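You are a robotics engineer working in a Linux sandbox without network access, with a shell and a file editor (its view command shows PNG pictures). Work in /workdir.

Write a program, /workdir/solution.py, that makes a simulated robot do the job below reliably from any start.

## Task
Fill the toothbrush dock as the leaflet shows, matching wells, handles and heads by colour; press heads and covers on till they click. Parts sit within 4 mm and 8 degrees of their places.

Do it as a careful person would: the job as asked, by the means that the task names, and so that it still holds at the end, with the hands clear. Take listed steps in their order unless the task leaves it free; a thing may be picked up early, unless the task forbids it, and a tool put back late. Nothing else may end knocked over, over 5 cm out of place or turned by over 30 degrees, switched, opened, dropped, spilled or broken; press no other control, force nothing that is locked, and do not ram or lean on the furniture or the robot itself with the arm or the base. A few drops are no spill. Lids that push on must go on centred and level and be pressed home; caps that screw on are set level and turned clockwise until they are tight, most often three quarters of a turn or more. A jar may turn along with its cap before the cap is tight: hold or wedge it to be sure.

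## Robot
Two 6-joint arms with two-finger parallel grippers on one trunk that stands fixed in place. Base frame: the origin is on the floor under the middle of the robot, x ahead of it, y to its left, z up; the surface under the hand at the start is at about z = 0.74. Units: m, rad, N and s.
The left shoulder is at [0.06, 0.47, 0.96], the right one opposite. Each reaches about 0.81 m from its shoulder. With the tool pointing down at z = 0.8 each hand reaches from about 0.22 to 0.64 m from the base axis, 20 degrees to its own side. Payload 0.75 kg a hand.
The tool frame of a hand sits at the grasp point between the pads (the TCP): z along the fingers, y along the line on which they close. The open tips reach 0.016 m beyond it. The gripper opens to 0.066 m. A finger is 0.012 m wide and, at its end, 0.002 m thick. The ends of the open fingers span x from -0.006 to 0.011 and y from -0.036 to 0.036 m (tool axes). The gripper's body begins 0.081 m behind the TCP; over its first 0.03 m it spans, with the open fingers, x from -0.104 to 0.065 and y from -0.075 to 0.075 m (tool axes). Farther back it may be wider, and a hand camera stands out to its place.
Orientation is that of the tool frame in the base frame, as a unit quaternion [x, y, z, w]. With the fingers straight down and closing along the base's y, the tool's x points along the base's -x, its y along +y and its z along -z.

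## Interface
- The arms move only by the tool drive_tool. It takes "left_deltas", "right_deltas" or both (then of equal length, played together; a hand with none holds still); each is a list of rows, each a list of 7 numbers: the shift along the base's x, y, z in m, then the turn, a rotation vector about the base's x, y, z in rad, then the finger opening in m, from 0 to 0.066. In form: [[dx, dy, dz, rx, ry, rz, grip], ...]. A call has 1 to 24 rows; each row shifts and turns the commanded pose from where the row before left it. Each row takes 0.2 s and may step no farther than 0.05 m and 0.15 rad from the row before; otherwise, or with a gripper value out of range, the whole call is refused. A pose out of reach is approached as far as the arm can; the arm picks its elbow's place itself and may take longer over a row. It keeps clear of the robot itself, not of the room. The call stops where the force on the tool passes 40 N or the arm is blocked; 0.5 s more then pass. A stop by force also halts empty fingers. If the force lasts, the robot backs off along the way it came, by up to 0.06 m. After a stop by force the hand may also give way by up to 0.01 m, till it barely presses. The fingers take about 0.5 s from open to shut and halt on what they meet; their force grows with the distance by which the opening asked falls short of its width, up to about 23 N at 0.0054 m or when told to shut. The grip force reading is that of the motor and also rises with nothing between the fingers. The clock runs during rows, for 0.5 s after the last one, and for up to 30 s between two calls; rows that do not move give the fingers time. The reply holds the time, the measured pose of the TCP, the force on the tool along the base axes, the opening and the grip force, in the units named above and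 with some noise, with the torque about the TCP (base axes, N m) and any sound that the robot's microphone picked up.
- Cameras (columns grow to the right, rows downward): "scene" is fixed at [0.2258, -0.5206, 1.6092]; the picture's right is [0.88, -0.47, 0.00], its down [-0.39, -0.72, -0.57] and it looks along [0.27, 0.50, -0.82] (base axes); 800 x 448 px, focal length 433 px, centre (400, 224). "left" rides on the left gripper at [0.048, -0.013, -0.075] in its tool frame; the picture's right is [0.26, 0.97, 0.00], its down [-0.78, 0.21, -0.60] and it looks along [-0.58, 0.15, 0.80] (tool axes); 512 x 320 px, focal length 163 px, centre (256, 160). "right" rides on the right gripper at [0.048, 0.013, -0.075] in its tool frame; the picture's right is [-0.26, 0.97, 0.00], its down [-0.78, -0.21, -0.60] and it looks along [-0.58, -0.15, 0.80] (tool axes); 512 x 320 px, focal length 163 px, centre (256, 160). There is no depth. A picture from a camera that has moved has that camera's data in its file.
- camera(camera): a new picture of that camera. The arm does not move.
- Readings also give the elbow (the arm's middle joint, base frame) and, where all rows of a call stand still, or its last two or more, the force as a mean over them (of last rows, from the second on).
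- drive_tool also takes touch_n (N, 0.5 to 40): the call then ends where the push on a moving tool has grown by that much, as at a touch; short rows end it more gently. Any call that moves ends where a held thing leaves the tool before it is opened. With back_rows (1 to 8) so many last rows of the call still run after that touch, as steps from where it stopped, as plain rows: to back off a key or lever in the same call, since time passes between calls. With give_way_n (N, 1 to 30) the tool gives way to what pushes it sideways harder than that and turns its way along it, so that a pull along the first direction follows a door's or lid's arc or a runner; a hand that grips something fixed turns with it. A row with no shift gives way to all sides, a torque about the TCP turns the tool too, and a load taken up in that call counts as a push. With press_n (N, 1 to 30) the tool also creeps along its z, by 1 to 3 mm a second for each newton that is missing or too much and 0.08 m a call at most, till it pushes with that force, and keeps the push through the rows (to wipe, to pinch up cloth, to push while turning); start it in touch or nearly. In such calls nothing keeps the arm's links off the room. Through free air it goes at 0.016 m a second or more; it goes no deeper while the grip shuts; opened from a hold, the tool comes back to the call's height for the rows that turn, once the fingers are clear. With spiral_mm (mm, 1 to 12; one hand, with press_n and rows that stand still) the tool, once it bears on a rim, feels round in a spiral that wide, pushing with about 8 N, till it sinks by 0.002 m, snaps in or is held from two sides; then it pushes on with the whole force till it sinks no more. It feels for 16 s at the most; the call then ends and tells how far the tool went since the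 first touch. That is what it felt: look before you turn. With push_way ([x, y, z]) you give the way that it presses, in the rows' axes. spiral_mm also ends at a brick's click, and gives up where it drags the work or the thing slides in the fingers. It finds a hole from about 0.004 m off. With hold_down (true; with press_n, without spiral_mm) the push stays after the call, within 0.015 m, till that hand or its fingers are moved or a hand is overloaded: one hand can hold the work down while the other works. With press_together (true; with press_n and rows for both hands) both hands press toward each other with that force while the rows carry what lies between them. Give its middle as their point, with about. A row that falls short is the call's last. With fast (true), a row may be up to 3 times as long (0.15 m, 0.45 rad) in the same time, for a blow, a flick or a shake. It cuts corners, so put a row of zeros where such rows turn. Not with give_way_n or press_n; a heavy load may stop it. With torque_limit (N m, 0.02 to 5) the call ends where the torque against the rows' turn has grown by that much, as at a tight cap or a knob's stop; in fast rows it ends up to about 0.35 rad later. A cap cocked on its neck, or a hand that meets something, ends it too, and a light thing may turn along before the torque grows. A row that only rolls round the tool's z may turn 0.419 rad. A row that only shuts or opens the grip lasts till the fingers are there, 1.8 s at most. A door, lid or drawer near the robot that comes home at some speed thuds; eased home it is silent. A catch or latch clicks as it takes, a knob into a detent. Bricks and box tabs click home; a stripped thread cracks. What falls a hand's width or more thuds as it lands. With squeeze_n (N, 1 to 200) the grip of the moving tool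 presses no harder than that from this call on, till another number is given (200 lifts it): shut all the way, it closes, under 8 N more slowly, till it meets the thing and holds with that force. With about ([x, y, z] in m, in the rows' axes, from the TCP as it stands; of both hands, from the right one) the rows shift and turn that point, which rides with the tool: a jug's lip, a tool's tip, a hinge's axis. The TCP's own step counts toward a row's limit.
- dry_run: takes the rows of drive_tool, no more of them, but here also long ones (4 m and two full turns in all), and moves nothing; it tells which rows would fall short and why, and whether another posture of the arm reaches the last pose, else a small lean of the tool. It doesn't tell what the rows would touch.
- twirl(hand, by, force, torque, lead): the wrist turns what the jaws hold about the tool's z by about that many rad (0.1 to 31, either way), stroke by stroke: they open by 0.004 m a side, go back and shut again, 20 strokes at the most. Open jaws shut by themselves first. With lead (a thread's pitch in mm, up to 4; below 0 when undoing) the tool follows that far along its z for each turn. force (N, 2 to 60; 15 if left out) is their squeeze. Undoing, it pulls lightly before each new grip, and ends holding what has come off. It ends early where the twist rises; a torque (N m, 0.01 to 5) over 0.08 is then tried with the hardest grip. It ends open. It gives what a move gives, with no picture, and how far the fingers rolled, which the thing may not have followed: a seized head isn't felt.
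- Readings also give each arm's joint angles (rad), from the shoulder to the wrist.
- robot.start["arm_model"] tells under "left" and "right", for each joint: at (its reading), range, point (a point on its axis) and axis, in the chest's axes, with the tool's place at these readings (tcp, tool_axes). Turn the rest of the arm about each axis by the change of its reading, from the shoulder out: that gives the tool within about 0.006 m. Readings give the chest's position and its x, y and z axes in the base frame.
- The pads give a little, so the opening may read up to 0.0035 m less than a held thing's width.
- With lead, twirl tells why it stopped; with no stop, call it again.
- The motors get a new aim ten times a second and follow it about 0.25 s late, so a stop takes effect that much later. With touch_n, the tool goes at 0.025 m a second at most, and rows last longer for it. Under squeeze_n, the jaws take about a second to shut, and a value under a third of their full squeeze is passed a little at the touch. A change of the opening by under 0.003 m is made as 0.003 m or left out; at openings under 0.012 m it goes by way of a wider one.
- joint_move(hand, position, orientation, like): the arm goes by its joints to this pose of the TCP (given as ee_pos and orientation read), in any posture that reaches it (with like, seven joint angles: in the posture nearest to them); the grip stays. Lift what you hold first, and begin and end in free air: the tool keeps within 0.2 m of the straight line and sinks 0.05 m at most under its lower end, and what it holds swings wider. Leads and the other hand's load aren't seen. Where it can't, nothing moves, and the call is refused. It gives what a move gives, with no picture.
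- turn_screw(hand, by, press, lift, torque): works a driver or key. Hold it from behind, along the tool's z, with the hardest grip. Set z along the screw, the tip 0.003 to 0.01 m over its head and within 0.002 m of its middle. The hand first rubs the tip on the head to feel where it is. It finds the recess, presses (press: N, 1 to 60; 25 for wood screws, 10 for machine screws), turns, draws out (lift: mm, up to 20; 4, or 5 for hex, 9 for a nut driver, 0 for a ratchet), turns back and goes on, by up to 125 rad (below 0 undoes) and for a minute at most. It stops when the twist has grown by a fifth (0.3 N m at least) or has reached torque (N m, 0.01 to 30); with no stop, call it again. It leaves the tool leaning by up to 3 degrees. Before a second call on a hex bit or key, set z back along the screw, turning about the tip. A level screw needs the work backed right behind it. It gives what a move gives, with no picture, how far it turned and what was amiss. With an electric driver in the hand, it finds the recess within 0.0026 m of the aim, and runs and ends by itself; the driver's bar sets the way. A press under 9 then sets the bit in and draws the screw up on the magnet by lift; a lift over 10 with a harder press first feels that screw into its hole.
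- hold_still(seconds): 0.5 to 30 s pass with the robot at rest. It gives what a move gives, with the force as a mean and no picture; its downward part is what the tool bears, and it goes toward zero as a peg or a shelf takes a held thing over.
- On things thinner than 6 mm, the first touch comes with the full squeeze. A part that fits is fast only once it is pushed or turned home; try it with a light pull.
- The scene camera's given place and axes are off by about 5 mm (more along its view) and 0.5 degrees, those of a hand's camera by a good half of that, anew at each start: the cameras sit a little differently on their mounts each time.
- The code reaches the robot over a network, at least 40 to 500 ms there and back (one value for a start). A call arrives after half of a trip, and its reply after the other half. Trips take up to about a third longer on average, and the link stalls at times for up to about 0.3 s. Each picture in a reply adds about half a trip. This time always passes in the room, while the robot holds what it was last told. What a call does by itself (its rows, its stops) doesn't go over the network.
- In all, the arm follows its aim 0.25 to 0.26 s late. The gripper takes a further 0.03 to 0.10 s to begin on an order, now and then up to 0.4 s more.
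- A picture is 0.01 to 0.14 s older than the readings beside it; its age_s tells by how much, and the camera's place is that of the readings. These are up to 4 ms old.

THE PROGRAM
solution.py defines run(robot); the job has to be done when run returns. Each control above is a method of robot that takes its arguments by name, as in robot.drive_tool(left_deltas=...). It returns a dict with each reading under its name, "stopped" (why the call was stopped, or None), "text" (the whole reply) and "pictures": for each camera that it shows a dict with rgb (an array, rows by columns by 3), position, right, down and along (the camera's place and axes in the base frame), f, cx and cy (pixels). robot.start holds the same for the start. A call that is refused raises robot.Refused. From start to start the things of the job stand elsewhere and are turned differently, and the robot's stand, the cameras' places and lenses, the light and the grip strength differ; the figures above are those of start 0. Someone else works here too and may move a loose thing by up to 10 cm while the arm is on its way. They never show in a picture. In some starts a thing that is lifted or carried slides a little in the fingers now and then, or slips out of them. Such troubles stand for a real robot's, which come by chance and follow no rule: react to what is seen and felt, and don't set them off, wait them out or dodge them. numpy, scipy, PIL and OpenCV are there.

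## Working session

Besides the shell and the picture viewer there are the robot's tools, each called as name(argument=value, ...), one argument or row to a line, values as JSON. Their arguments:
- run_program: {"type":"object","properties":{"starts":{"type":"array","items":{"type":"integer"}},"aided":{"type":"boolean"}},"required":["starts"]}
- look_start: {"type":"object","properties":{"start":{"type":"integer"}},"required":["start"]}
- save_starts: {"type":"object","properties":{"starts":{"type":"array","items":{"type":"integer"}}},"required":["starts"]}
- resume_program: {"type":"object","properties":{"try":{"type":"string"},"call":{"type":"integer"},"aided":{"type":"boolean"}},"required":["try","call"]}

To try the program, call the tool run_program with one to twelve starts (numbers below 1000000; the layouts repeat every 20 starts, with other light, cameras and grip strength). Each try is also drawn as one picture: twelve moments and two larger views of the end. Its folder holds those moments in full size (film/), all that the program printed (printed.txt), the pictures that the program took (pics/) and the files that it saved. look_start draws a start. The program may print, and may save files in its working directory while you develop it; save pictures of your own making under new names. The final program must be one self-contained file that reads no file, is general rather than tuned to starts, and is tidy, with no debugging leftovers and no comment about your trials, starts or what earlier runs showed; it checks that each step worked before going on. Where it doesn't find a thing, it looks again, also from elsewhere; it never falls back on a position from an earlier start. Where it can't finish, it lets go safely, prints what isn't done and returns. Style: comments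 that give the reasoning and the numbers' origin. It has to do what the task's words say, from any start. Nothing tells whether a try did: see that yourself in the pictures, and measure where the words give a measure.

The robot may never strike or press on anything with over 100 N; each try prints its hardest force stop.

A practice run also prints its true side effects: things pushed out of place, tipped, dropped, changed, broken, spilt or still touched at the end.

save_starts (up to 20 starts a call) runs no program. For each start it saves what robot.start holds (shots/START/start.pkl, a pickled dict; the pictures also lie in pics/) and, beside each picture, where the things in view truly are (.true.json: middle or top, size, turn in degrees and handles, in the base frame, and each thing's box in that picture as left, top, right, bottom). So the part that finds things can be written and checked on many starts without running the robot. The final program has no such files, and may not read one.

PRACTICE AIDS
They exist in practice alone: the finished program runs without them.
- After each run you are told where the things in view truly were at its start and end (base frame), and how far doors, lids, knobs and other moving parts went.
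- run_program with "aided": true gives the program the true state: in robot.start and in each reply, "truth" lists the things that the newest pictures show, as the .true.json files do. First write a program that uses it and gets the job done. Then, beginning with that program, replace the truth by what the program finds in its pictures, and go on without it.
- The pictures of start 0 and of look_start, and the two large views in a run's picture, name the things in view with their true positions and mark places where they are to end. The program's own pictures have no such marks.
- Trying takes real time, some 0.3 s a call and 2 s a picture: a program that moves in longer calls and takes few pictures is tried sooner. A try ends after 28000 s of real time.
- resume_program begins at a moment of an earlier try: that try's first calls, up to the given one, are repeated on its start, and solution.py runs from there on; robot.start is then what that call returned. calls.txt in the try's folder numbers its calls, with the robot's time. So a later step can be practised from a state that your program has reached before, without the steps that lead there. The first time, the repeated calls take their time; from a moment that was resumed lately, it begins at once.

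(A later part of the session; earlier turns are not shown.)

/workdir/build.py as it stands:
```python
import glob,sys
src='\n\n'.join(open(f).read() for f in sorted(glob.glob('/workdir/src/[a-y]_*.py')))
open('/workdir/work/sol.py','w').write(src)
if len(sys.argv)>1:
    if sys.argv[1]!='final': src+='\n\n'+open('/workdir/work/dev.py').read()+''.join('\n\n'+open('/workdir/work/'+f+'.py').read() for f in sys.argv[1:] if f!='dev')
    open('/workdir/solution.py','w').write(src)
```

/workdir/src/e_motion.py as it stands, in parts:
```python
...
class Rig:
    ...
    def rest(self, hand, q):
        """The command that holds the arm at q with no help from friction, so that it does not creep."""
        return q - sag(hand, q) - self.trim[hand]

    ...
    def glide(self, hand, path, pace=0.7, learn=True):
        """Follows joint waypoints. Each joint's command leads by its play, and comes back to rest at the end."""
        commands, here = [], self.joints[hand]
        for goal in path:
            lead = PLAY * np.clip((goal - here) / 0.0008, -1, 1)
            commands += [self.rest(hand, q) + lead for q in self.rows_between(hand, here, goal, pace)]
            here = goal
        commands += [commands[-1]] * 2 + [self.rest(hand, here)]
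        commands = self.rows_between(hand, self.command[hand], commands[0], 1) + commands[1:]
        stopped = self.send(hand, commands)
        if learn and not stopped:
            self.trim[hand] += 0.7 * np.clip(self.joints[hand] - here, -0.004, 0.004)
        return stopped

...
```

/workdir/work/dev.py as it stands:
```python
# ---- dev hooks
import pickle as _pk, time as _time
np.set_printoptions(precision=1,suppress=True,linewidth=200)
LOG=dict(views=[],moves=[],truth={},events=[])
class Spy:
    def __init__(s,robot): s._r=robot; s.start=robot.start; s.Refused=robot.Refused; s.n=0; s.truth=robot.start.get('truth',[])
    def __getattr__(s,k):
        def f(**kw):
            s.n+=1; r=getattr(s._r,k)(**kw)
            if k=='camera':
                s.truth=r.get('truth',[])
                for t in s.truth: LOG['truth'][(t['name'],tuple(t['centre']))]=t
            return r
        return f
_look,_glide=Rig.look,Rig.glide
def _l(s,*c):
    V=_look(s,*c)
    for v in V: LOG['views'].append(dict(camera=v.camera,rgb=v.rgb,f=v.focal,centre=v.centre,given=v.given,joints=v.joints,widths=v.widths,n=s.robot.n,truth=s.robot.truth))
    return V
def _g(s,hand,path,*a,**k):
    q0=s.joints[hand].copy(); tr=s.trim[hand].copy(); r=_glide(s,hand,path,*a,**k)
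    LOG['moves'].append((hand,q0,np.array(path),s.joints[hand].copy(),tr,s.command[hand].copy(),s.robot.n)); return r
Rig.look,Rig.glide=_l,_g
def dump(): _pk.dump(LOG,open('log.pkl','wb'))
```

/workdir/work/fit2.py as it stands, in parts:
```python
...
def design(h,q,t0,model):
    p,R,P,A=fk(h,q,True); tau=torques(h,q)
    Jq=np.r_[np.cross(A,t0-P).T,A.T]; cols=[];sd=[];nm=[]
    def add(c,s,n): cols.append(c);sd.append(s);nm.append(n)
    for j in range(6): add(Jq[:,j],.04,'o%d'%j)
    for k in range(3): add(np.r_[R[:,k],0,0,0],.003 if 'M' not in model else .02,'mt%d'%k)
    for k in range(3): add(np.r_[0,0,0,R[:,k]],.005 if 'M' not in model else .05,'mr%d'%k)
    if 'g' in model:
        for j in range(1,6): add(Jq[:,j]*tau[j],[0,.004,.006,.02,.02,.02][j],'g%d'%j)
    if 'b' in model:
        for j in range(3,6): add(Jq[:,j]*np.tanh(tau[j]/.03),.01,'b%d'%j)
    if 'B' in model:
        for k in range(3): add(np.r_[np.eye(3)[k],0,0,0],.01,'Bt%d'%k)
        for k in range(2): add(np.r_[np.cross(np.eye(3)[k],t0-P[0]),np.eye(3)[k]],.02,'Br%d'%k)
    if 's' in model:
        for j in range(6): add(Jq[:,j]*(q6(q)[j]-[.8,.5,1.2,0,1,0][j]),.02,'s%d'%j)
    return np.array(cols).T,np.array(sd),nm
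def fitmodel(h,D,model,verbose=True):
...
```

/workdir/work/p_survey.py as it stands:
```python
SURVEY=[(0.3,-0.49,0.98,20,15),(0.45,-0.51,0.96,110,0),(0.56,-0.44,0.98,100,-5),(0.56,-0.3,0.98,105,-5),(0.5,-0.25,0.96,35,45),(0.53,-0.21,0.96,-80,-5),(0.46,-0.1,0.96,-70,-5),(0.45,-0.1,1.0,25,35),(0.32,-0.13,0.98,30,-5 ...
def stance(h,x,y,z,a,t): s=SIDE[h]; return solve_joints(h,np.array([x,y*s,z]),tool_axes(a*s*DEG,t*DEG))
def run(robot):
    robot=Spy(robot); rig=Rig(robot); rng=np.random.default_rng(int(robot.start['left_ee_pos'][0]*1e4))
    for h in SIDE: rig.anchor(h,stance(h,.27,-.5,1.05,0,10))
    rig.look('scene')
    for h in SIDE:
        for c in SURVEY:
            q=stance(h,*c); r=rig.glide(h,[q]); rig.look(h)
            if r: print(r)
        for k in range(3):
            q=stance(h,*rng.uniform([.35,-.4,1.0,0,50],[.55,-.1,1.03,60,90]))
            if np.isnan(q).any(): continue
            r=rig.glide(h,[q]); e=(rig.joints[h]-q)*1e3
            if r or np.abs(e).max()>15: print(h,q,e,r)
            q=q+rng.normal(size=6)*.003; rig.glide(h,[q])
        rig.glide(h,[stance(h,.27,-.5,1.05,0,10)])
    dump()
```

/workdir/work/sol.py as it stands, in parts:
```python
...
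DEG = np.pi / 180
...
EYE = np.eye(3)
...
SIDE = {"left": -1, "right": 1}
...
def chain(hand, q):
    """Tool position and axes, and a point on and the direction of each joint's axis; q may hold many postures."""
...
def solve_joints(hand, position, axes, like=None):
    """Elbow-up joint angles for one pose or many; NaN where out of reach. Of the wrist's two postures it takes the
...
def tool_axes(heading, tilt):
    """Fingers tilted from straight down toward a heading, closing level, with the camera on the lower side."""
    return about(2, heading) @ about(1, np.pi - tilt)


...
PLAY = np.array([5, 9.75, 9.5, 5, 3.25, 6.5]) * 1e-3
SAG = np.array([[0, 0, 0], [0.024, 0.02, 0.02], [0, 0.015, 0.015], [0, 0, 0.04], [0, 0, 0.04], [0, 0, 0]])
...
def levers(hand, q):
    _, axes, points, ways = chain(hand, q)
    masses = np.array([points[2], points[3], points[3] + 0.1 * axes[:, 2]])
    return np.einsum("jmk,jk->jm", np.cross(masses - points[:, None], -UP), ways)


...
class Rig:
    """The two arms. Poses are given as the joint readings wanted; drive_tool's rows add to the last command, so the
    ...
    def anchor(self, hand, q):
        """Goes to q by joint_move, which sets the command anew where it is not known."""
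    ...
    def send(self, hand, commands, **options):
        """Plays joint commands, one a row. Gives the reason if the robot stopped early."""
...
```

```bash
cd /workdir/work; python3 - <<'E'
from dv import *
np.set_printoptions(precision=1)
out=pickle.load(open('../runs/007_start1/log.pkl','rb'))['out']
for o in [o for o in out if o[:2]==('right','C')][:16]: print(o[2],o[3]*1e3,o[4]*1e3,o[5]*1e3)
print()
for o in [o for o in out if o[:2]==('right','A')][:16]: print(o[2],o[3]*1e3,o[4]*1e3,o[5]*1e3)
E
```

```text
0 [-18.4 -15.2   6.2  29.5 -10.2  27.4] [ 0.3  7.7  1.  -0.2 -1.2 -6. ] [ 0.  24.4 13.  -2.5  9.6 -2.6]
1 [-0.3 -7.7 -1.   0.2  1.2  6. ] [ 0.4 -1.9  3.8  6.  -6.8  4.9] [ 0.4 20.9 16.6  3.5  3.   3.5]
2 [-0.4  1.9 -3.8 -6.   6.8 -4.9] [-1.5 -0.7 -4.1 -1.2  5.5 -3.8] [-1.2 20.5 11.7  1.1  9.9 -1.3]
3 [ 1.5  0.7  4.1  1.2 -5.5  3.8] [-0.6  2.2 -5.6  3.4 -0.2 -2.5] [-1.5 22.9  6.9  4.8  8.6 -3. ]
0 [ 12.5   9.1  -6.5 -27.8  12.2  -5.4] [-1.  -2.2 12.7 -3.7 -8.1  4.2] [-2.3 20.5 20.7  0.5  0.6  1.7]
1 [  1.    2.2 -12.7   3.7   8.1  -4.2] [-1.9 -2.5 -1.7  2.5  6.7 -9.8] [-4.  18.4 16.4  3.8  8.9 -8.9]
2 [ 1.9  2.5  1.7 -2.5 -6.7  9.8] [ 3.6  1.1 -5.5 -1.6  0.1  9.1] [-0.  20.  11.3  1.6  7.6  2.1]
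3 [-3.6 -1.1  5.5  1.6 -0.1 -9.1] [-0.1  3.6 -1.2 -4.5 -3.1  2.3] [-0.9 23.3 11.2 -2.6  4.5  2.6]
0 [  5.5 -29.5  -9.7  -3.5   6.1  -2.8] [-0.1  5.7 -1.9  4.5  2.5 -5.2] [-1.  28.1  9.6  2.8  7.8 -3.1]
1 [ 0.1 -5.7  1.9 -4.5 -2.5  5.2] [-3.1 -1.8  2.4  1.5 -4.6 -4.5] [-4.1 25.2 12.4  3.4  2.7 -6.5]
2 [ 3.1  1.8 -2.4 -1.5  4.6  4.5] [ 3.5 -3.7  0.3 -5.9  3.3 11.3] [ 0.1 21.8 12.1 -2.8  6.9  5.6]
3 [ -3.5   3.7  -0.3   5.9  -3.3 -11.3] [-0.2  2.6 -6.3 -1.6  3.9 -2.3] [-0.8 25.2  5.8 -3.2 10.1  1. ]
0 [ -3.7  -8.5  32.9   3.  -18.5  -2.1] [ 0.3 -4.5 -4.7  6.5  6.7 -3.3] [-0.5 20.   2.3  3.7 16.  -1.8]
1 [-0.3  4.5  4.7 -6.5 -6.7  3.3] [-2.2  2.8 -0.4 -3.2 -0.6 -5.3] [-2.7 23.7  2.8 -0.8 14.1 -6.5]
2 [ 2.2 -2.8  0.4  3.2  0.6  5.3] [ -1.1   2.   15.4  11.6 -11.3  -5.5] [ -3.3  25.2  18.3  11.4   2.9 -10.9]
3 [  1.1  -2.  -15.4 -11.6  11.3   5.5] [ 0.6 -3.4 -2.7 -9.4  4.8  8.7] [-2.6 21.3 12.5 -0.3 10.  -1.1]

0 [-1.8 -1.8 18.4 -2.5 -7.1  3.7] [-4.9 -3.7 -1.   4.2  3.  -5.2] [ 1.4 27.4 -0.  10.4  6.7 -9.3]
1 [ 4.9  3.7  1.  -4.2 -3.   5.2] [ -5.1  -2.9   6.8 -11.6  -7.5   2.1] [-5.8 14.5  6.8 -1.2 -0.8 -7.2]
2 [ 5.1  2.9 -6.8 11.6  7.5 -2.1] [ 2.3 -2.5  6.5 -3.1 -0.9  1.7] [-3.5 12.  20.7 -3.9 -1.7  6.7]
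3 [-2.3  2.5 -6.5  3.1  0.9 -1.7] [-1.6 -2.4 -0.5  3.9  3.1 -7.2] [ 4.7  9.6 20.2  0.   1.3 -0.5]
0 [ 15.7  15.4 -15.6 -20.4  -4.1   3.3] [-3.3 -6.6  2.  -2.4  5.3  1.6] [-4.  11.  16.2  3.8  9.  -2.6]
1 [ 3.3  6.6 -2.   2.4 -5.3 -1.6] [-1.3 -0.4  0.4 -3.3  0.8  1.7] [-5.3 10.6 16.6 -4.1  9.8  6.7]
2 [ 1.3  0.4 -0.4  3.3 -0.8 -1.7] [ 0.1 -0.1 -0.4 -2.5  0.4  1.9] [-5.2 10.9 15.9 -6.6 10.1  8.5]
3 [-0.1  0.1  0.4  2.5 -0.4 -1.9] [ 0.2  0.5 -1.7 -2.3  0.3  2. ] [-5.1 11.5 14.5 -8.9 10.1 10.5]
0 [-43.7 -14.5  -4.8   8.7   0.7  -6.2] [-6.1  3.4  7.5  1.6 -4.1 -4.3] [ 0.2 34.6 21.8  0.8 -4.8  0.6]
1 [ 6.1 -3.4 -7.5 -1.6  4.1  4.3] [-5.9  2.7 -5.6 -3.9 15.2 -0.9] [-6.6 37.3 16.2  2.3 10.4 -5.1]
2 [  5.9  -2.7   5.6   3.9 -15.2   0.9] [ 1.  -1.9  6.5  3.3 -3.6  6.3] [-5.6 35.4  7.5  2.5  0.2  1.2]
3 [-1.   1.9 -6.5 -3.3  3.6 -6.3] [-1.1 -2.9  7.9 -6.7  0.9 -2.9] [ 5.2 14.6 22.2 -0.5  0.2  2. ]
0 [33.9 18.   5.5 31.8 -2.4 10.9] [-1.6 -6.4  1.9 -2.3 -3.8 -0. ] [-2.3 11.2  2.8 -3.1 -0.  -4.2]
1 [ 1.6  6.4 -1.9  2.3  3.8  0. ] [-1.4 -1.1  2.3  0.8 -2.7  1.8] [-3.8 10.1 16.6 -2.4 -3.5 -2.4]
2 [ 1.4  1.1 -2.3 -0.8  2.7 -1.8] [-1.4 -0.6  1.7 -2.1 -2.6 -5.2] [-5.2  9.5 18.2  4.  -6.1 -0.2]
3 [ 1.4  0.6 -1.7  2.1  2.6  5.2] [-1.3  3.2 -5.3 -0.7 14.7 -3.9] [-6.4 12.6 12.9 -1.5  8.6 -8. ]
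```

```bash
cd /workdir; cat > work/p_servo.py <<'E'
def stance(h,x,y,z,a,t): s=SIDE[h]; return solve_joints(h,np.array([x,y*s,z]),tool_axes(a*s*DEG,t*DEG))
def run(robot):
    robot=Spy(robot); rig=Rig(robot); h='right'
    rig.anchor('left',stance('left',.27,-.5,1.05,0,10))
    q0=stance(h,.56,-.06,.97,40,42); rig.anchor(h,q0); c=rig.command[h].copy()
    def pr(t): print(t,(rig.command[h]-c)*1e3,(rig.joints[h]-c)*1e3,(chain(h,rig.joints[h])[0]-chain(h,c)[0])*1e3)
    d=np.array([1,1,1,1,1,1])*.03
    for k in range(5): rig.send(h,[c+d,c+d,c+d,c+d*.7,c+d*.4,c+d*.2,c,c]); pr('rep')
    for k in range(4): rig.send(h,[c]*6); pr('still')
    for k in range(1,13): rig.send(h,[c-EYE[2].repeat(2)*0-np.eye(6)[2]*.002*k]); pr('j2')
    c2=rig.command[h].copy()
    for k in range(5): rig.send(h,[c2+np.eye(6)[0]*.001*s for s in(1,-1,1,-1,1,0)]); pr('tiny')
    for k in range(3): rig.anchor(h,q0+d); rig.anchor(h,q0); pr('jm')
E
python3 build.py p_servo
```

```text
(no output)
```

run_program(
  starts=[1],
)

```text
start 1: the program ran to its end; ended at 44 s after 34 calls; force stops 0; side effects: none; picture: runs/008_start1/film.png
truly, at the start (base frame, m): toothbrush dock middle [0.514, 0.008, 0.758], turned 37.0 degrees; blue toothbrush handle middle [0.551, 0.297, 0.817], turned -86.0 degrees; pink toothbrush handle middle [0.546, 0.368, 0.817], turned -86.0 degrees; green toothbrush handle middle [0.556, 0.225, 0.817], turned -86.0 degrees; yellow toothbrush handle middle [0.488, 0.256, 0.817], turned -86.0 degrees; toothpaste pump middle [0.489, 0.349, 0.811], turned -50.0 degrees; blue brush head middle [0.487, -0.241, 0.782], turned -87.0 degrees; brush cover middle [0.411, -0.33, 0.753], turned -154.0 degrees; pink brush head middle [0.492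, -0.341, 0.782], turned -87.0 degrees; brush cover middle [0.557, -0.421, 0.753], turned 71.0 degrees; green brush head middle [0.485, -0.191, 0.782], turned -87.0 degrees; brush cover middle [0.446, -0.452, 0.753], turned -121.0 degrees; yellow brush head middle [0.49, -0.291, 0.782], turned -87.0 degrees; brush cover middle [0.341, -0.228, 0.753], turned -156.0 degrees; handle board middle [0.518, 0.294, 0.744], turned -86.0 degrees; brush head board middle [0.52, -0.265, 0.749], turned -87.0 degrees
truly, at the end (base frame, m): toothbrush dock middle [0.514, 0.008, 0.758], turned 37.0 degrees; blue toothbrush handle middle [0.551, 0.297, 0.817], turned -86.0 degrees; pink toothbrush handle middle [0.546, 0.368, 0.817], turned -86.0 degrees; green toothbrush handle middle [0.556, 0.225, 0.817], turned -86.0 degrees; yellow toothbrush handle middle [0.488, 0.256, 0.817], turned -86.0 degrees; toothpaste pump middle [0.489, 0.349, 0.811], turned -50.0 degrees; blue brush head middle [0.487, -0.241, 0.782], turned -87.0 degrees; brush cover middle [0.411, -0.33, 0.753], turned -154.0 degrees; pink brush head middle [0.492, -0.341, 0.782], turned -87.0 degrees; brush cover middle [0.557, -0.421, 0.753], turned 71.0 degrees; green brush head middle [0.485, -0.191, 0.782], turned -87.0 degrees; brush cover middle [0.446, -0.452, 0.753], turned -121.0 degrees; yellow brush head middle [0.49, -0.291, 0.782], turned -87.0 degrees; brush cover middle [0.341, -0.228, 0.753], turned -156.0 degrees; toothbrush dock leaflet middle [0.8, 0.041, 0.873], turned -89.0 degrees; brush head board middle [0.52, -0.265, 0.749], turned -87.0 degrees
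rep [0. 0. 0. 0. 0. 0.] [ 4.  31.8 17.3  1.5  5.7  0.4] [ -4.6  -0.2 -28.8]
rep [0. 0. 0. 0. 0. 0.] [ 4.1 36.2 15.9  3.4  2.8  0.7] [ -4.3   0.5 -30.6]
rep [0. 0. 0. 0. 0. 0.] [ 4.4 36.1 19.1  0.4  8.2  0.5] [ -5.3  -0.6 -32.7]
rep [0. 0. 0. 0. 0. 0.] [ 2.6 35.1 18.6  3.2  9.8  2.1] [ -4.9  -1.3 -32. ]
rep [0. 0. 0. 0. 0. 0.] [ 4.9 37.5 18.7  1.5  3.   2.9] [ -4.9   0.3 -32.7]
still [0. 0. 0. 0. 0. 0.] [ 4.8 36.3 18.1  1.7  3.1  2.8] [ -4.8   0.3 -31.7]
still [0. 0. 0. 0. 0. 0.] [ 4.4 36.  17.4  1.5  0.7  2.6] [ -4.2   0.5 -30.9]
still [0. 0. 0. 0. 0. 0.] [ 4.  34.9 17.   1.6  0.2  2.4] [ -4.    0.4 -30. ]
still [0. 0. 0. 0. 0. 0.] [ 4.1 34.6 16.1  1.5 -0.   2.4] [ -3.8   0.5 -29.4]
j2 [ 0.  0. -2.  0.  0.  0.] [ 3.9 34.2 15.5  1.3  2.8  0.4] [ -4.    0.3 -29.2]
j2 [ 0.  0. -4.  0.  0.  0.] [ 3.9 34.3 13.7  1.5  6.   0.4] [ -4.1   0.2 -28.9]
j2 [ 0.  0. -6.  0.  0.  0.] [ 3.8 33.9  6.2  1.3 11.9  0.4] [ -3.5   0.6 -26.2]
j2 [ 0.  0. -8.  0.  0.  0.] [ 3.7 33.2  6.2  1.6 11.2  0.4] [ -3.4   0.6 -25.7]
j2 [  0.   0. -10.   0.   0.   0.] [ 2.5 33.1  1.3  7.6  7.5 -4.4] [ -2.1   1.5 -23.1]
j2 [  0.   0. -12.   0.   0.   0.] [ 2.5 32.8  1.6  7.3  6.2 -4.9] [ -2.    1.6 -22.8]
j2 [  0.   0. -14.   0.   0.   0.] [ 2.2 32.5 -0.4  7.2  9.9 -5. ] [ -2.    1.4 -22.2]
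j2 [  0.   0. -16.   0.   0.   0.] [ 2.4 32.8 -3.3  7.3 12.  -4.9] [ -1.9   1.6 -21.5]
j2 [  0.   0. -18.   0.   0.   0.] [ 2.  32.3 -7.6  3.6  6.  -4.3] [ -0.1   2.2 -18.5]
j2 [  0.   0. -20.   0.   0.   0.] [ 1.9 32.4 -9.2  3.2  6.2 -4.9] [  0.2   2.3 -17.9]
j2 [  0.   0. -22.   0.   0.   0.] [ 1.9 32.2 -9.5  1.3  6.3 -4.6] [  0.4   2.1 -17.7]
j2 [  0.   0. -24.   0.   0.   0.] [  1.8  32.1 -15.3   1.3  12.6  -4.6] [  0.6   2.2 -15.9]
tiny [  0.   0. -24.   0.   0.   0.] [  1.7  31.4 -16.   -5.4   9.7   2.5] [  1.6   1.9 -14.8]
tiny [  0.   0. -24.   0.   0.   0.] [  1.6  31.  -16.3  -5.4   9.8   2.5] [  1.7   1.9 -14.5]
tiny [  0.   0. -24.   0.   0.   0.] [  1.7  30.5 -16.2  -6.7   8.1   4.1] [  1.9   1.9 -13.9]
tiny [  0.   0. -24.   0.   0.   0.] [  1.3  29.7 -15.7  -5.3   6.4   4.5] [  2.    2.  -13.4]
tiny [  0.   0. -24.   0.   0.   0.] [  1.8  29.1 -15.8  -5.3   8.3   3. ] [  1.7   2.  -13.2]
jm [0. 0. 0. 0. 0. 0.] [ 2.5 37.7 20.4  0.5  4.7  4.1] [ -4.3  -1.4 -33.8]
jm [0. 0. 0. 0. 0. 0.] [ 2.7 38.2 18.9 -5.2  9.8  9.4] [ -4.4  -2.1 -34.1]
jm [0. 0. 0. 0. 0. 0.] [ 1.7 38.1 13.7  1.5 10.1  2.3] [ -3.7  -1.3 -31.9]
```

```bash
head -12 /workdir/runs/008_start1/printed.txt
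```

```text
rep [0. 0. 0. 0. 0. 0.] [ 4.  31.8 17.3  1.5  5.7  0.4] [ -4.6  -0.2 -28.8]
rep [0. 0. 0. 0. 0. 0.] [ 4.1 36.2 15.9  3.4  2.8  0.7] [ -4.3   0.5 -30.6]
rep [0. 0. 0. 0. 0. 0.] [ 4.4 36.1 19.1  0.4  8.2  0.5] [ -5.3  -0.6 -32.7]
rep [0. 0. 0. 0. 0. 0.] [ 2.6 35.1 18.6  3.2  9.8  2.1] [ -4.9  -1.3 -32. ]
rep [0. 0. 0. 0. 0. 0.] [ 4.9 37.5 18.7  1.5  3.   2.9] [ -4.9   0.3 -32.7]
still [0. 0. 0. 0. 0. 0.] [ 4.8 36.3 18.1  1.7  3.1  2.8] [ -4.8   0.3 -31.7]
still [0. 0. 0. 0. 0. 0.] [ 4.4 36.  17.4  1.5  0.7  2.6] [ -4.2   0.5 -30.9]
still [0. 0. 0. 0. 0. 0.] [ 4.  34.9 17.   1.6  0.2  2.4] [ -4.    0.4 -30. ]
still [0. 0. 0. 0. 0. 0.] [ 4.1 34.6 16.1  1.5 -0.   2.4] [ -3.8   0.5 -29.4]
j2 [ 0.  0. -2.  0.  0.  0.] [ 3.9 34.2 15.5  1.3  2.8  0.4] [ -4.    0.3 -29.2]
j2 [ 0.  0. -4.  0.  0.  0.] [ 3.9 34.3 13.7  1.5  6.   0.4] [ -4.1   0.2 -28.9]
j2 [ 0.  0. -6.  0.  0.  0.] [ 3.8 33.9  6.2  1.3 11.9  0.4] [ -3.5   0.6 -26.2]
```

```bash
cd /workdir
python3 - <<'E'
s=open('/workdir/src/e_motion.py').read()
s=s.replace('''        commands += [commands[-1]] * 2 + [self.rest(hand, here)]
''','''        # The last row is spread over four, or the arm would swing past its goal.
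        last = commands.pop()
        commands += [last + share * ((commands[-1] if commands else self.command[hand]) - last) for share in (0.4, 0.12, 0, 0)]
        commands.append(self.rest(hand, here))
''')
open('/workdir/src/e_motion.py','w').write(s)
s=open('/workdir/work/p_survey.py').read()
a=s.index("        for k in range(3)"); b=s.index("        rig.glide(h,[stance(h,.27")
s=s[:a]+'''        for k in range(2):
            q=stance(h,*rng.uniform([.35,-.4,1.0,0,20],[.55,-.05,1.03,60,90]))
            if not np.isnan(q).any(): rig.glide(h,[q])
'''+s[b:]
open('/workdir/work/p_survey.py','w').write(s)
E
python3 build.py p_survey
```

```text
(no output)
```

run_program(
  starts=[22,24,25,26,27,28],
  aided=true,
)

```text
start 22: the program ran to its end; ended at 105 s after 47 calls; force stops 0; side effects: none; picture: runs/009_start22/film.png
truly, at the start (base frame, m): toothbrush dock middle [0.491, 0.146, 0.758], turned -169.0 degrees; blue toothbrush handle middle [0.555, 0.37, 0.817], turned -93.0 degrees; pink toothbrush handle middle [0.559, 0.442, 0.817], turned -93.0 degrees; green toothbrush handle middle [0.552, 0.298, 0.817], turned -93.0 degrees; yellow toothbrush handle middle [0.488, 0.337, 0.817], turned -93.0 degrees; toothpaste pump middle [0.49, 0.428, 0.811], turned -116.0 degrees; blue brush head middle [0.5, -0.182, 0.782], turned -84.0 degrees; brush cover middle [0.43, -0.161, 0.753], turned -145.0 degrees; pink brush head middle [0.511, -0.281, 0.782], turned -84.0 degrees; brush cover middle [0.47, -0.346, 0.753], turned 96.0 degrees; green brush head middle [0.495, -0.132, 0.782], turned -84.0 degrees; brush cover middle [0.531, -0.38, 0.753], turned 49.0 degrees; yellow brush head middle [0.506, -0.232, 0.782],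 turned -84.0 degrees; brush cover middle [0.428, -0.238, 0.753], turned -167.0 degrees; handle board middle [0.522, 0.372, 0.744], turned -93.0 degrees; brush head board middle [0.535, -0.203, 0.749], turned -84.0 degrees
truly, at the end (base frame, m): toothbrush dock middle [0.491, 0.146, 0.758], turned -169.0 degrees; blue toothbrush handle middle [0.555, 0.37, 0.817], turned -93.0 degrees; pink toothbrush handle middle [0.559, 0.442, 0.817], turned -93.0 degrees; green toothbrush handle middle [0.552, 0.298, 0.817], turned -93.0 degrees; yellow toothbrush handle middle [0.488, 0.337, 0.817], turned -93.0 degrees; toothpaste pump middle [0.49, 0.428, 0.811], turned -116.0 degrees; blue brush head middle [0.5, -0.182, 0.782], turned -84.0 degrees; brush cover middle [0.43, -0.161, 0.753], turned -145.0 degrees; pink brush head middle [0.511, -0.281, 0.782], turned -84.0 degrees; brush cover middle [0.47, -0.346, 0.753], turned 96.0 degrees; green brush head middle [0.495, -0.132, 0.782], turned -84.0 degrees; brush cover middle [0.531, -0.38, 0.753], turned 49.0 degrees; yellow brush head middle [0.506, -0.232, 0.782], turned -84.0 degrees; brush cover middle [0.428, -0.238, 0.753], turned -167.0 degrees; handle board middle [0.522, 0.372, 0.744], turned -93.0 degrees

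start 24: the program ran to its end; ended at 105 s after 47 calls; force stops 0; side effects: none; picture: runs/009_start24/film.png
truly, at the start (base frame, m): toothbrush dock middle [0.513, 0.062, 0.758], turned -157.0 degrees; blue toothbrush handle middle [0.564, 0.339, 0.817], turned -98.0 degrees; pink toothbrush handle middle [0.575, 0.411, 0.817], turned -98.0 degrees; green toothbrush handle middle [0.554, 0.268, 0.817], turned -98.0 degrees; yellow toothbrush handle middle [0.494, 0.313, 0.817], turned -98.0 degrees; toothpaste pump middle [0.575, 0.516, 0.757], turned -11.0 degrees; blue brush head middle [0.488, -0.19, 0.782], turned -90.0 degrees; brush cover middle [0.524, -0.053, 0.753], turned -94.0 degrees; pink brush head middle [0.488, -0.29, 0.782], turned -90.0 degrees; brush cover middle [0.474, -0.359, 0.753], turned -96.0 degrees; green brush head middle [0.488, -0.14, 0.782], turned -90.0 degrees; brush cover middle [0.552, -0.24, 0.79], turned -90.0 degrees; yellow brush head middle [0.488, -0.24, 0.782], turned -90.0 degrees; brush cover middle [0.529, -0.345, 0.757], turned -156.0 degrees; handle board middle [0.532, 0.344, 0.744], turned -98.0 degrees; brush head board middle [0.52, -0.215, 0.749], turned -90.0 degrees
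truly, at the end (base frame, m): toothbrush dock middle [0.513, 0.062, 0.758], turned -157.0 degrees; blue toothbrush handle middle [0.564, 0.339, 0.817], turned -98.0 degrees; pink toothbrush handle middle [0.575, 0.411, 0.817], turned -98.0 degrees; green toothbrush handle middle [0.554, 0.268, 0.817], turned -98.0 degrees; yellow toothbrush handle middle [0.494, 0.313, 0.817], turned -98.0 degrees; toothpaste pump middle [0.575, 0.516, 0.757], turned -11.0 degrees; blue brush head middle [0.488, -0.19, 0.782], turned -90.0 degrees; brush cover middle [0.524, -0.053, 0.753], turned -94.0 degrees; pink brush head middle [0.488, -0.29, 0.782], turned -90.0 degrees; brush cover middle [0.474, -0.359, 0.753], turned -96.0 degrees; green brush head middle [0.488, -0.14, 0.782], turned -90.0 degrees; brush cover middle [0.552, -0.24, 0.79], turned -90.0 degrees; yellow brush head middle [0.488, -0.24, 0.782], turned -90.0 degrees; brush cover middle [0.529, -0.345, 0.757], turned -156.0 degrees; handle board middle [0.532, 0.344, 0.744], turned -98.0 degrees

start 25: the program ran to its end; ended at 120 s after 51 calls; force stops 0; side effects: none; picture: runs/009_start25/film.png
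truly, at the start (base frame, m): toothbrush dock middle [0.572, 0.071, 0.758], turned 163.0 degrees; blue toothbrush handle middle [0.599, 0.293, 0.817], turned -97.0 degrees; pink toothbrush handle middle [0.608, 0.364, 0.817], turned -97.0 degrees; green toothbrush handle middle [0.591, 0.221, 0.817], turned -97.0 degrees; yellow toothbrush handle middle [0.53, 0.265, 0.817], turned -97.0 degrees; toothpaste pump middle [0.478, 0.265, 0.803], turned 147.0 degrees; blue brush head middle [0.533, -0.242, 0.782], turned -89.0 degrees; brush cover middle [0.537, -0.079, 0.753], turned -118.0 degrees; pink brush head middle [0.534, -0.342, 0.782], turned -89.0 degrees; brush cover middle [0.531, -0.423, 0.753], turned 2.0 degrees; green brush head middle [0.533, -0.192, 0.782], turned -89.0 degrees; brush cover middle [0.575, -0.395, 0.757], turned -150.0 degrees; yellow brush head middle [0.534, -0.292, 0.782], turned -89.0 degrees; brush cover middle [0.476, -0.336, 0.758], turned 99.0 degrees; brush head board middle [0.566, -0.267, 0.749], turned -89.0 degrees
truly, at the end (base frame, m): toothbrush dock middle [0.572, 0.071, 0.758], turned 163.0 degrees; blue toothbrush handle middle [0.599, 0.293, 0.817], turned -97.0 degrees; pink toothbrush handle middle [0.608, 0.364, 0.817], turned -97.0 degrees; green toothbrush handle middle [0.591, 0.221, 0.817], turned -97.0 degrees; yellow toothbrush handle middle [0.53, 0.265, 0.817], turned -97.0 degrees; toothpaste pump middle [0.478, 0.265, 0.803], turned 147.0 degrees; blue brush head middle [0.533, -0.242, 0.782], turned -89.0 degrees; brush cover middle [0.537, -0.079, 0.753], turned -118.0 degrees; pink brush head middle [0.534, -0.342, 0.782], turned -89.0 degrees; brush cover middle [0.531, -0.423, 0.753],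 turned 2.0 degrees; green brush head middle [0.533, -0.192, 0.782], turned -89.0 degrees; brush cover middle [0.575, -0.395, 0.757], turned -150.0 degrees; yellow brush head middle [0.534, -0.292, 0.782], turned -89.0 degrees; brush cover middle [0.476, -0.336, 0.758], turned 99.0 degrees

start 26: the program ran to its end; ended at 118 s after 49 calls; force stops 0; side effects: none; picture: runs/009_start26/film.png
truly, at the start (base frame, m): toothbrush dock middle [0.547, 0.049, 0.758], turned -141.0 degrees; blue toothbrush handle middle [0.542, 0.356, 0.817], turned -90.0 degrees; pink toothbrush handle middle [0.542, 0.428, 0.817], turned -90.0 degrees; green toothbrush handle middle [0.542, 0.284, 0.817], turned -90.0 degrees; yellow toothbrush handle middle [0.476, 0.32, 0.817], turned -90.0 degrees; toothpaste pump middle [0.455, 0.536, 0.757], turned -179.0 degrees; blue brush head middle [0.488, -0.19, 0.782], turned -90.0 degrees; brush cover middle [0.467, -0.33, 0.758], turned -141.0 degrees; pink brush head middle [0.488, -0.29, 0.782], turned -90.0 degrees; brush cover middle [0.528, -0.221, 0.76], turned 8.0 degrees; green brush head middle [0.488, -0.14, 0.782], turned -90.0 degrees; brush cover middle [0.425, -0.334, 0.753], turned 105.0 degrees; yellow brush head middle [0.488, -0.24, 0.782], turned -90.0 degrees; brush cover middle [0.527, -0.332, 0.759], turned -87.0 degrees; brush head board middle [0.52, -0.215, 0.749], turned -90.0 degrees
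truly, at the end (base frame, m): toothbrush dock middle [0.547, 0.049, 0.758], turned -141.0 degrees; blue toothbrush handle middle [0.542, 0.356, 0.817], turned -90.0 degrees; pink toothbrush handle middle [0.542, 0.428, 0.817], turned -90.0 degrees; green toothbrush handle middle [0.542, 0.284, 0.817], turned -90.0 degrees; yellow toothbrush handle middle [0.476, 0.32, 0.817], turned -90.0 degrees; toothpaste pump middle [0.455, 0.536, 0.757], turned -179.0 degrees; blue brush head middle [0.488, -0.19, 0.782], turned -90.0 degrees; brush cover middle [0.467, -0.33, 0.758], turned -141.0 degrees; pink brush head middle [0.488, -0.29, 0.782], turned -90.0 degrees; green brush head middle [0.488, -0.14, 0.782], turned -90.0 degrees; brush cover middle [0.425, -0.334, 0.753], turned 105.0 degrees; yellow brush head middle [0.488, -0.24, 0.782], turned -90.0 degrees; handle board middle [0.509, 0.356, 0.744], turned -90.0 degrees

start 27: the program ran to its end; ended at 104 s after 48 calls; force stops 0; side effects: none; picture: runs/009_start27/film.png
truly, at the start (base frame, m): toothbrush dock middle [0.518, 0.088, 0.758], turned 126.0 degrees; blue toothbrush handle middle [0.55, 0.359, 0.817], turned -96.0 degrees; pink toothbrush handle middle [0.557, 0.431, 0.817], turned -96.0 degrees; green toothbrush handle middle [0.543, 0.288, 0.817], turned -96.0 degrees; yellow toothbrush handle middle [0.481, 0.33, 0.817], turned -96.0 degrees; toothpaste pump middle [0.377, 0.435, 0.757], turned -94.0 degrees; blue brush head middle [0.491, -0.194, 0.782], turned -85.0 degrees; brush cover middle [0.57, -0.268, 0.761], turned 61.0 degrees; pink brush head middle [0.499, -0.294, 0.782], turned -85.0 degrees; brush cover middle [0.384, -0.361, 0.753],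 turned -135.0 degrees; green brush head middle [0.487, -0.144, 0.782], turned -85.0 degrees; brush cover middle [0.513, -0.363, 0.753], turned -34.0 degrees; yellow brush head middle [0.495, -0.244, 0.782], turned -85.0 degrees; brush cover middle [0.591, -0.401, 0.753], turned 116.0 degrees; brush head board middle [0.525, -0.217, 0.749], turned -85.0 degrees; handle board middle [0.518, 0.362, 0.744], turned -96.0 degrees
truly, at the end (base frame, m): toothbrush dock middle [0.518, 0.088, 0.758], turned 126.0 degrees; blue toothbrush handle middle [0.55, 0.359, 0.817], turned -96.0 degrees; pink toothbrush handle middle [0.557, 0.431, 0.817], turned -96.0 degrees; green toothbrush handle middle [0.543, 0.288, 0.817], turned -96.0 degrees; yellow toothbrush handle middle [0.481, 0.33, 0.817], turned -96.0 degrees; toothpaste pump middle [0.377, 0.435, 0.757], turned -94.0 degrees; blue brush head middle [0.491, -0.194, 0.782], turned -85.0 degrees; brush cover middle [0.57, -0.268, 0.761], turned 61.0 degrees; pink brush head middle [0.499, -0.294, 0.782], turned -85.0 degrees; brush cover middle [0.384, -0.361, 0.753], turned -135.0 degrees; green brush head middle [0.487, -0.144, 0.782], turned -85.0 degrees; brush cover middle [0.513, -0.363, 0.753], turned -34.0 degrees; yellow brush head middle [0.495, -0.244, 0.782], turned -85.0 degrees; brush cover middle [0.591, -0.401, 0.753], turned 116.0 degrees; handle board middle [0.518, 0.362, 0.744], turned -96.0 degrees

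start 28: the program ran to its end; ended at 98 s after 47 calls; force stops 0; side effects: none; picture: runs/009_start28/film.png
truly, at the start (base frame, m): toothbrush dock middle [0.581, 0.009, 0.758], turned -92.0 degrees; blue toothbrush handle middle [0.612, 0.305, 0.817], turned -88.0 degrees; pink toothbrush handle middle [0.609, 0.377, 0.817], turned -88.0 degrees; green toothbrush handle middle [0.615, 0.233, 0.817], turned -88.0 degrees; yellow toothbrush handle middle [0.547, 0.266, 0.817], turned -88.0 degrees; toothpaste pump middle [0.441, 0.111, 0.757], turned -80.0 degrees; blue brush head middle [0.522, -0.238, 0.782], turned -87.0 degrees; brush cover middle [0.602, -0.381, 0.756], turned -101.0 degrees; pink brush head middle [0.527, -0.338, 0.782], turned -87.0 degrees; brush cover middle [0.378, -0.215, 0.753], turned 180.0 degrees; green brush head middle [0.519, -0.188, 0.782], turned -87.0 degrees; brush cover middle [0.541, -0.378, 0.757], turned -27.0 degrees; yellow brush head middle [0.524, -0.288, 0.782], turned -87.0 degrees; brush cover middle [0.4, -0.306, 0.753], turned 157.0 degrees; brush head board middle [0.555, -0.261, 0.749], turned -87.0 degrees; handle board middle [0.579, 0.304, 0.744], turned -88.0 degrees
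truly, at the end (base frame, m): toothbrush dock middle [0.581, 0.009, 0.758], turned -92.0 degrees; blue toothbrush handle middle [0.612, 0.305, 0.817], turned -88.0 degrees; pink toothbrush handle middle [0.609, 0.377, 0.817], turned -88.0 degrees; green toothbrush handle middle [0.615, 0.233, 0.817], turned -88.0 degrees; yellow toothbrush handle middle [0.547, 0.266, 0.817], turned -88.0 degrees; toothpaste pump middle [0.441, 0.111, 0.757], turned -80.0 degrees; blue brush head middle [0.522, -0.238, 0.782], turned -87.0 degrees; brush cover middle [0.602, -0.381, 0.756], turned -101.0 degrees; pink brush head middle [0.527, -0.338, 0.782], turned -87.0 degrees; brush cover middle [0.378, -0.215, 0.753], turned 180.0 degrees; green brush head middle [0.519, -0.188, 0.782], turned -87.0 degrees; brush cover middle [0.541, -0.378, 0.757], turned -27.0 degrees; yellow brush head middle [0.524, -0.288, 0.782], turned -87.0 degrees; brush cover middle [0.4, -0.306, 0.753], turned 157.0 degrees
```

```bash
cd /workdir/work; cat > t8.py <<'E'
from dv import *
from scipy.optimize import least_squares
M=[]
for f in sys.argv[1:]: M+=pickle.load(open(f,'rb'))['moves']
np.set_printoptions(precision=4)
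for j in range(6):
    A=[];y=[];S=[]
    for h,q0,path,q,tr,cmd,n in M:
        q0=path[-2] if len(path)>1 else q0
        if abs(path[-1][j]-q0[j])>.03 and abs(q[4])>.35: s=np.sign(path[-1][j]-q0[j]); A.append(np.r_[levers(h,q)[j],levers(h,q)[1].sum()]); S.append(s); y.append((q-cmd)[j]-s*PLAY[j])
    A,y,S=np.array(A),np.array(y),np.array(S)
    def f(x): g=A[:,:3]@x[:3]; return np.r_[g-S*(x[3]+x[4]*np.abs(g))-y,(x[:3]-SAG[j])*.1,x[4]*.005]
    s=least_squares(f,np.r_[SAG[j],PLAY[j],0],loss='soft_l1',f_scale=.003); print(j,len(y),s.x,np.std(s.fun[:-4]).round(4))
E
python3 t8.py ../runs/009*/log.pkl
```

```text
0 123 [0.     0.     0.     0.0052 0.    ] 0.0025
1 123 [0.0148 0.0082 0.0279 0.0028 0.5126] 0.0025
2 128 [0.     0.0242 0.0119 0.0063 0.2266] 0.0038
3 106 [0.     0.     0.0774 0.0037 0.0899] 0.0034
4 120 [-0.      0.      0.0361  0.0037  0.097 ] 0.0031
5 131 [-0.0001  0.      0.      0.0053 -0.0017] 0.0038
```

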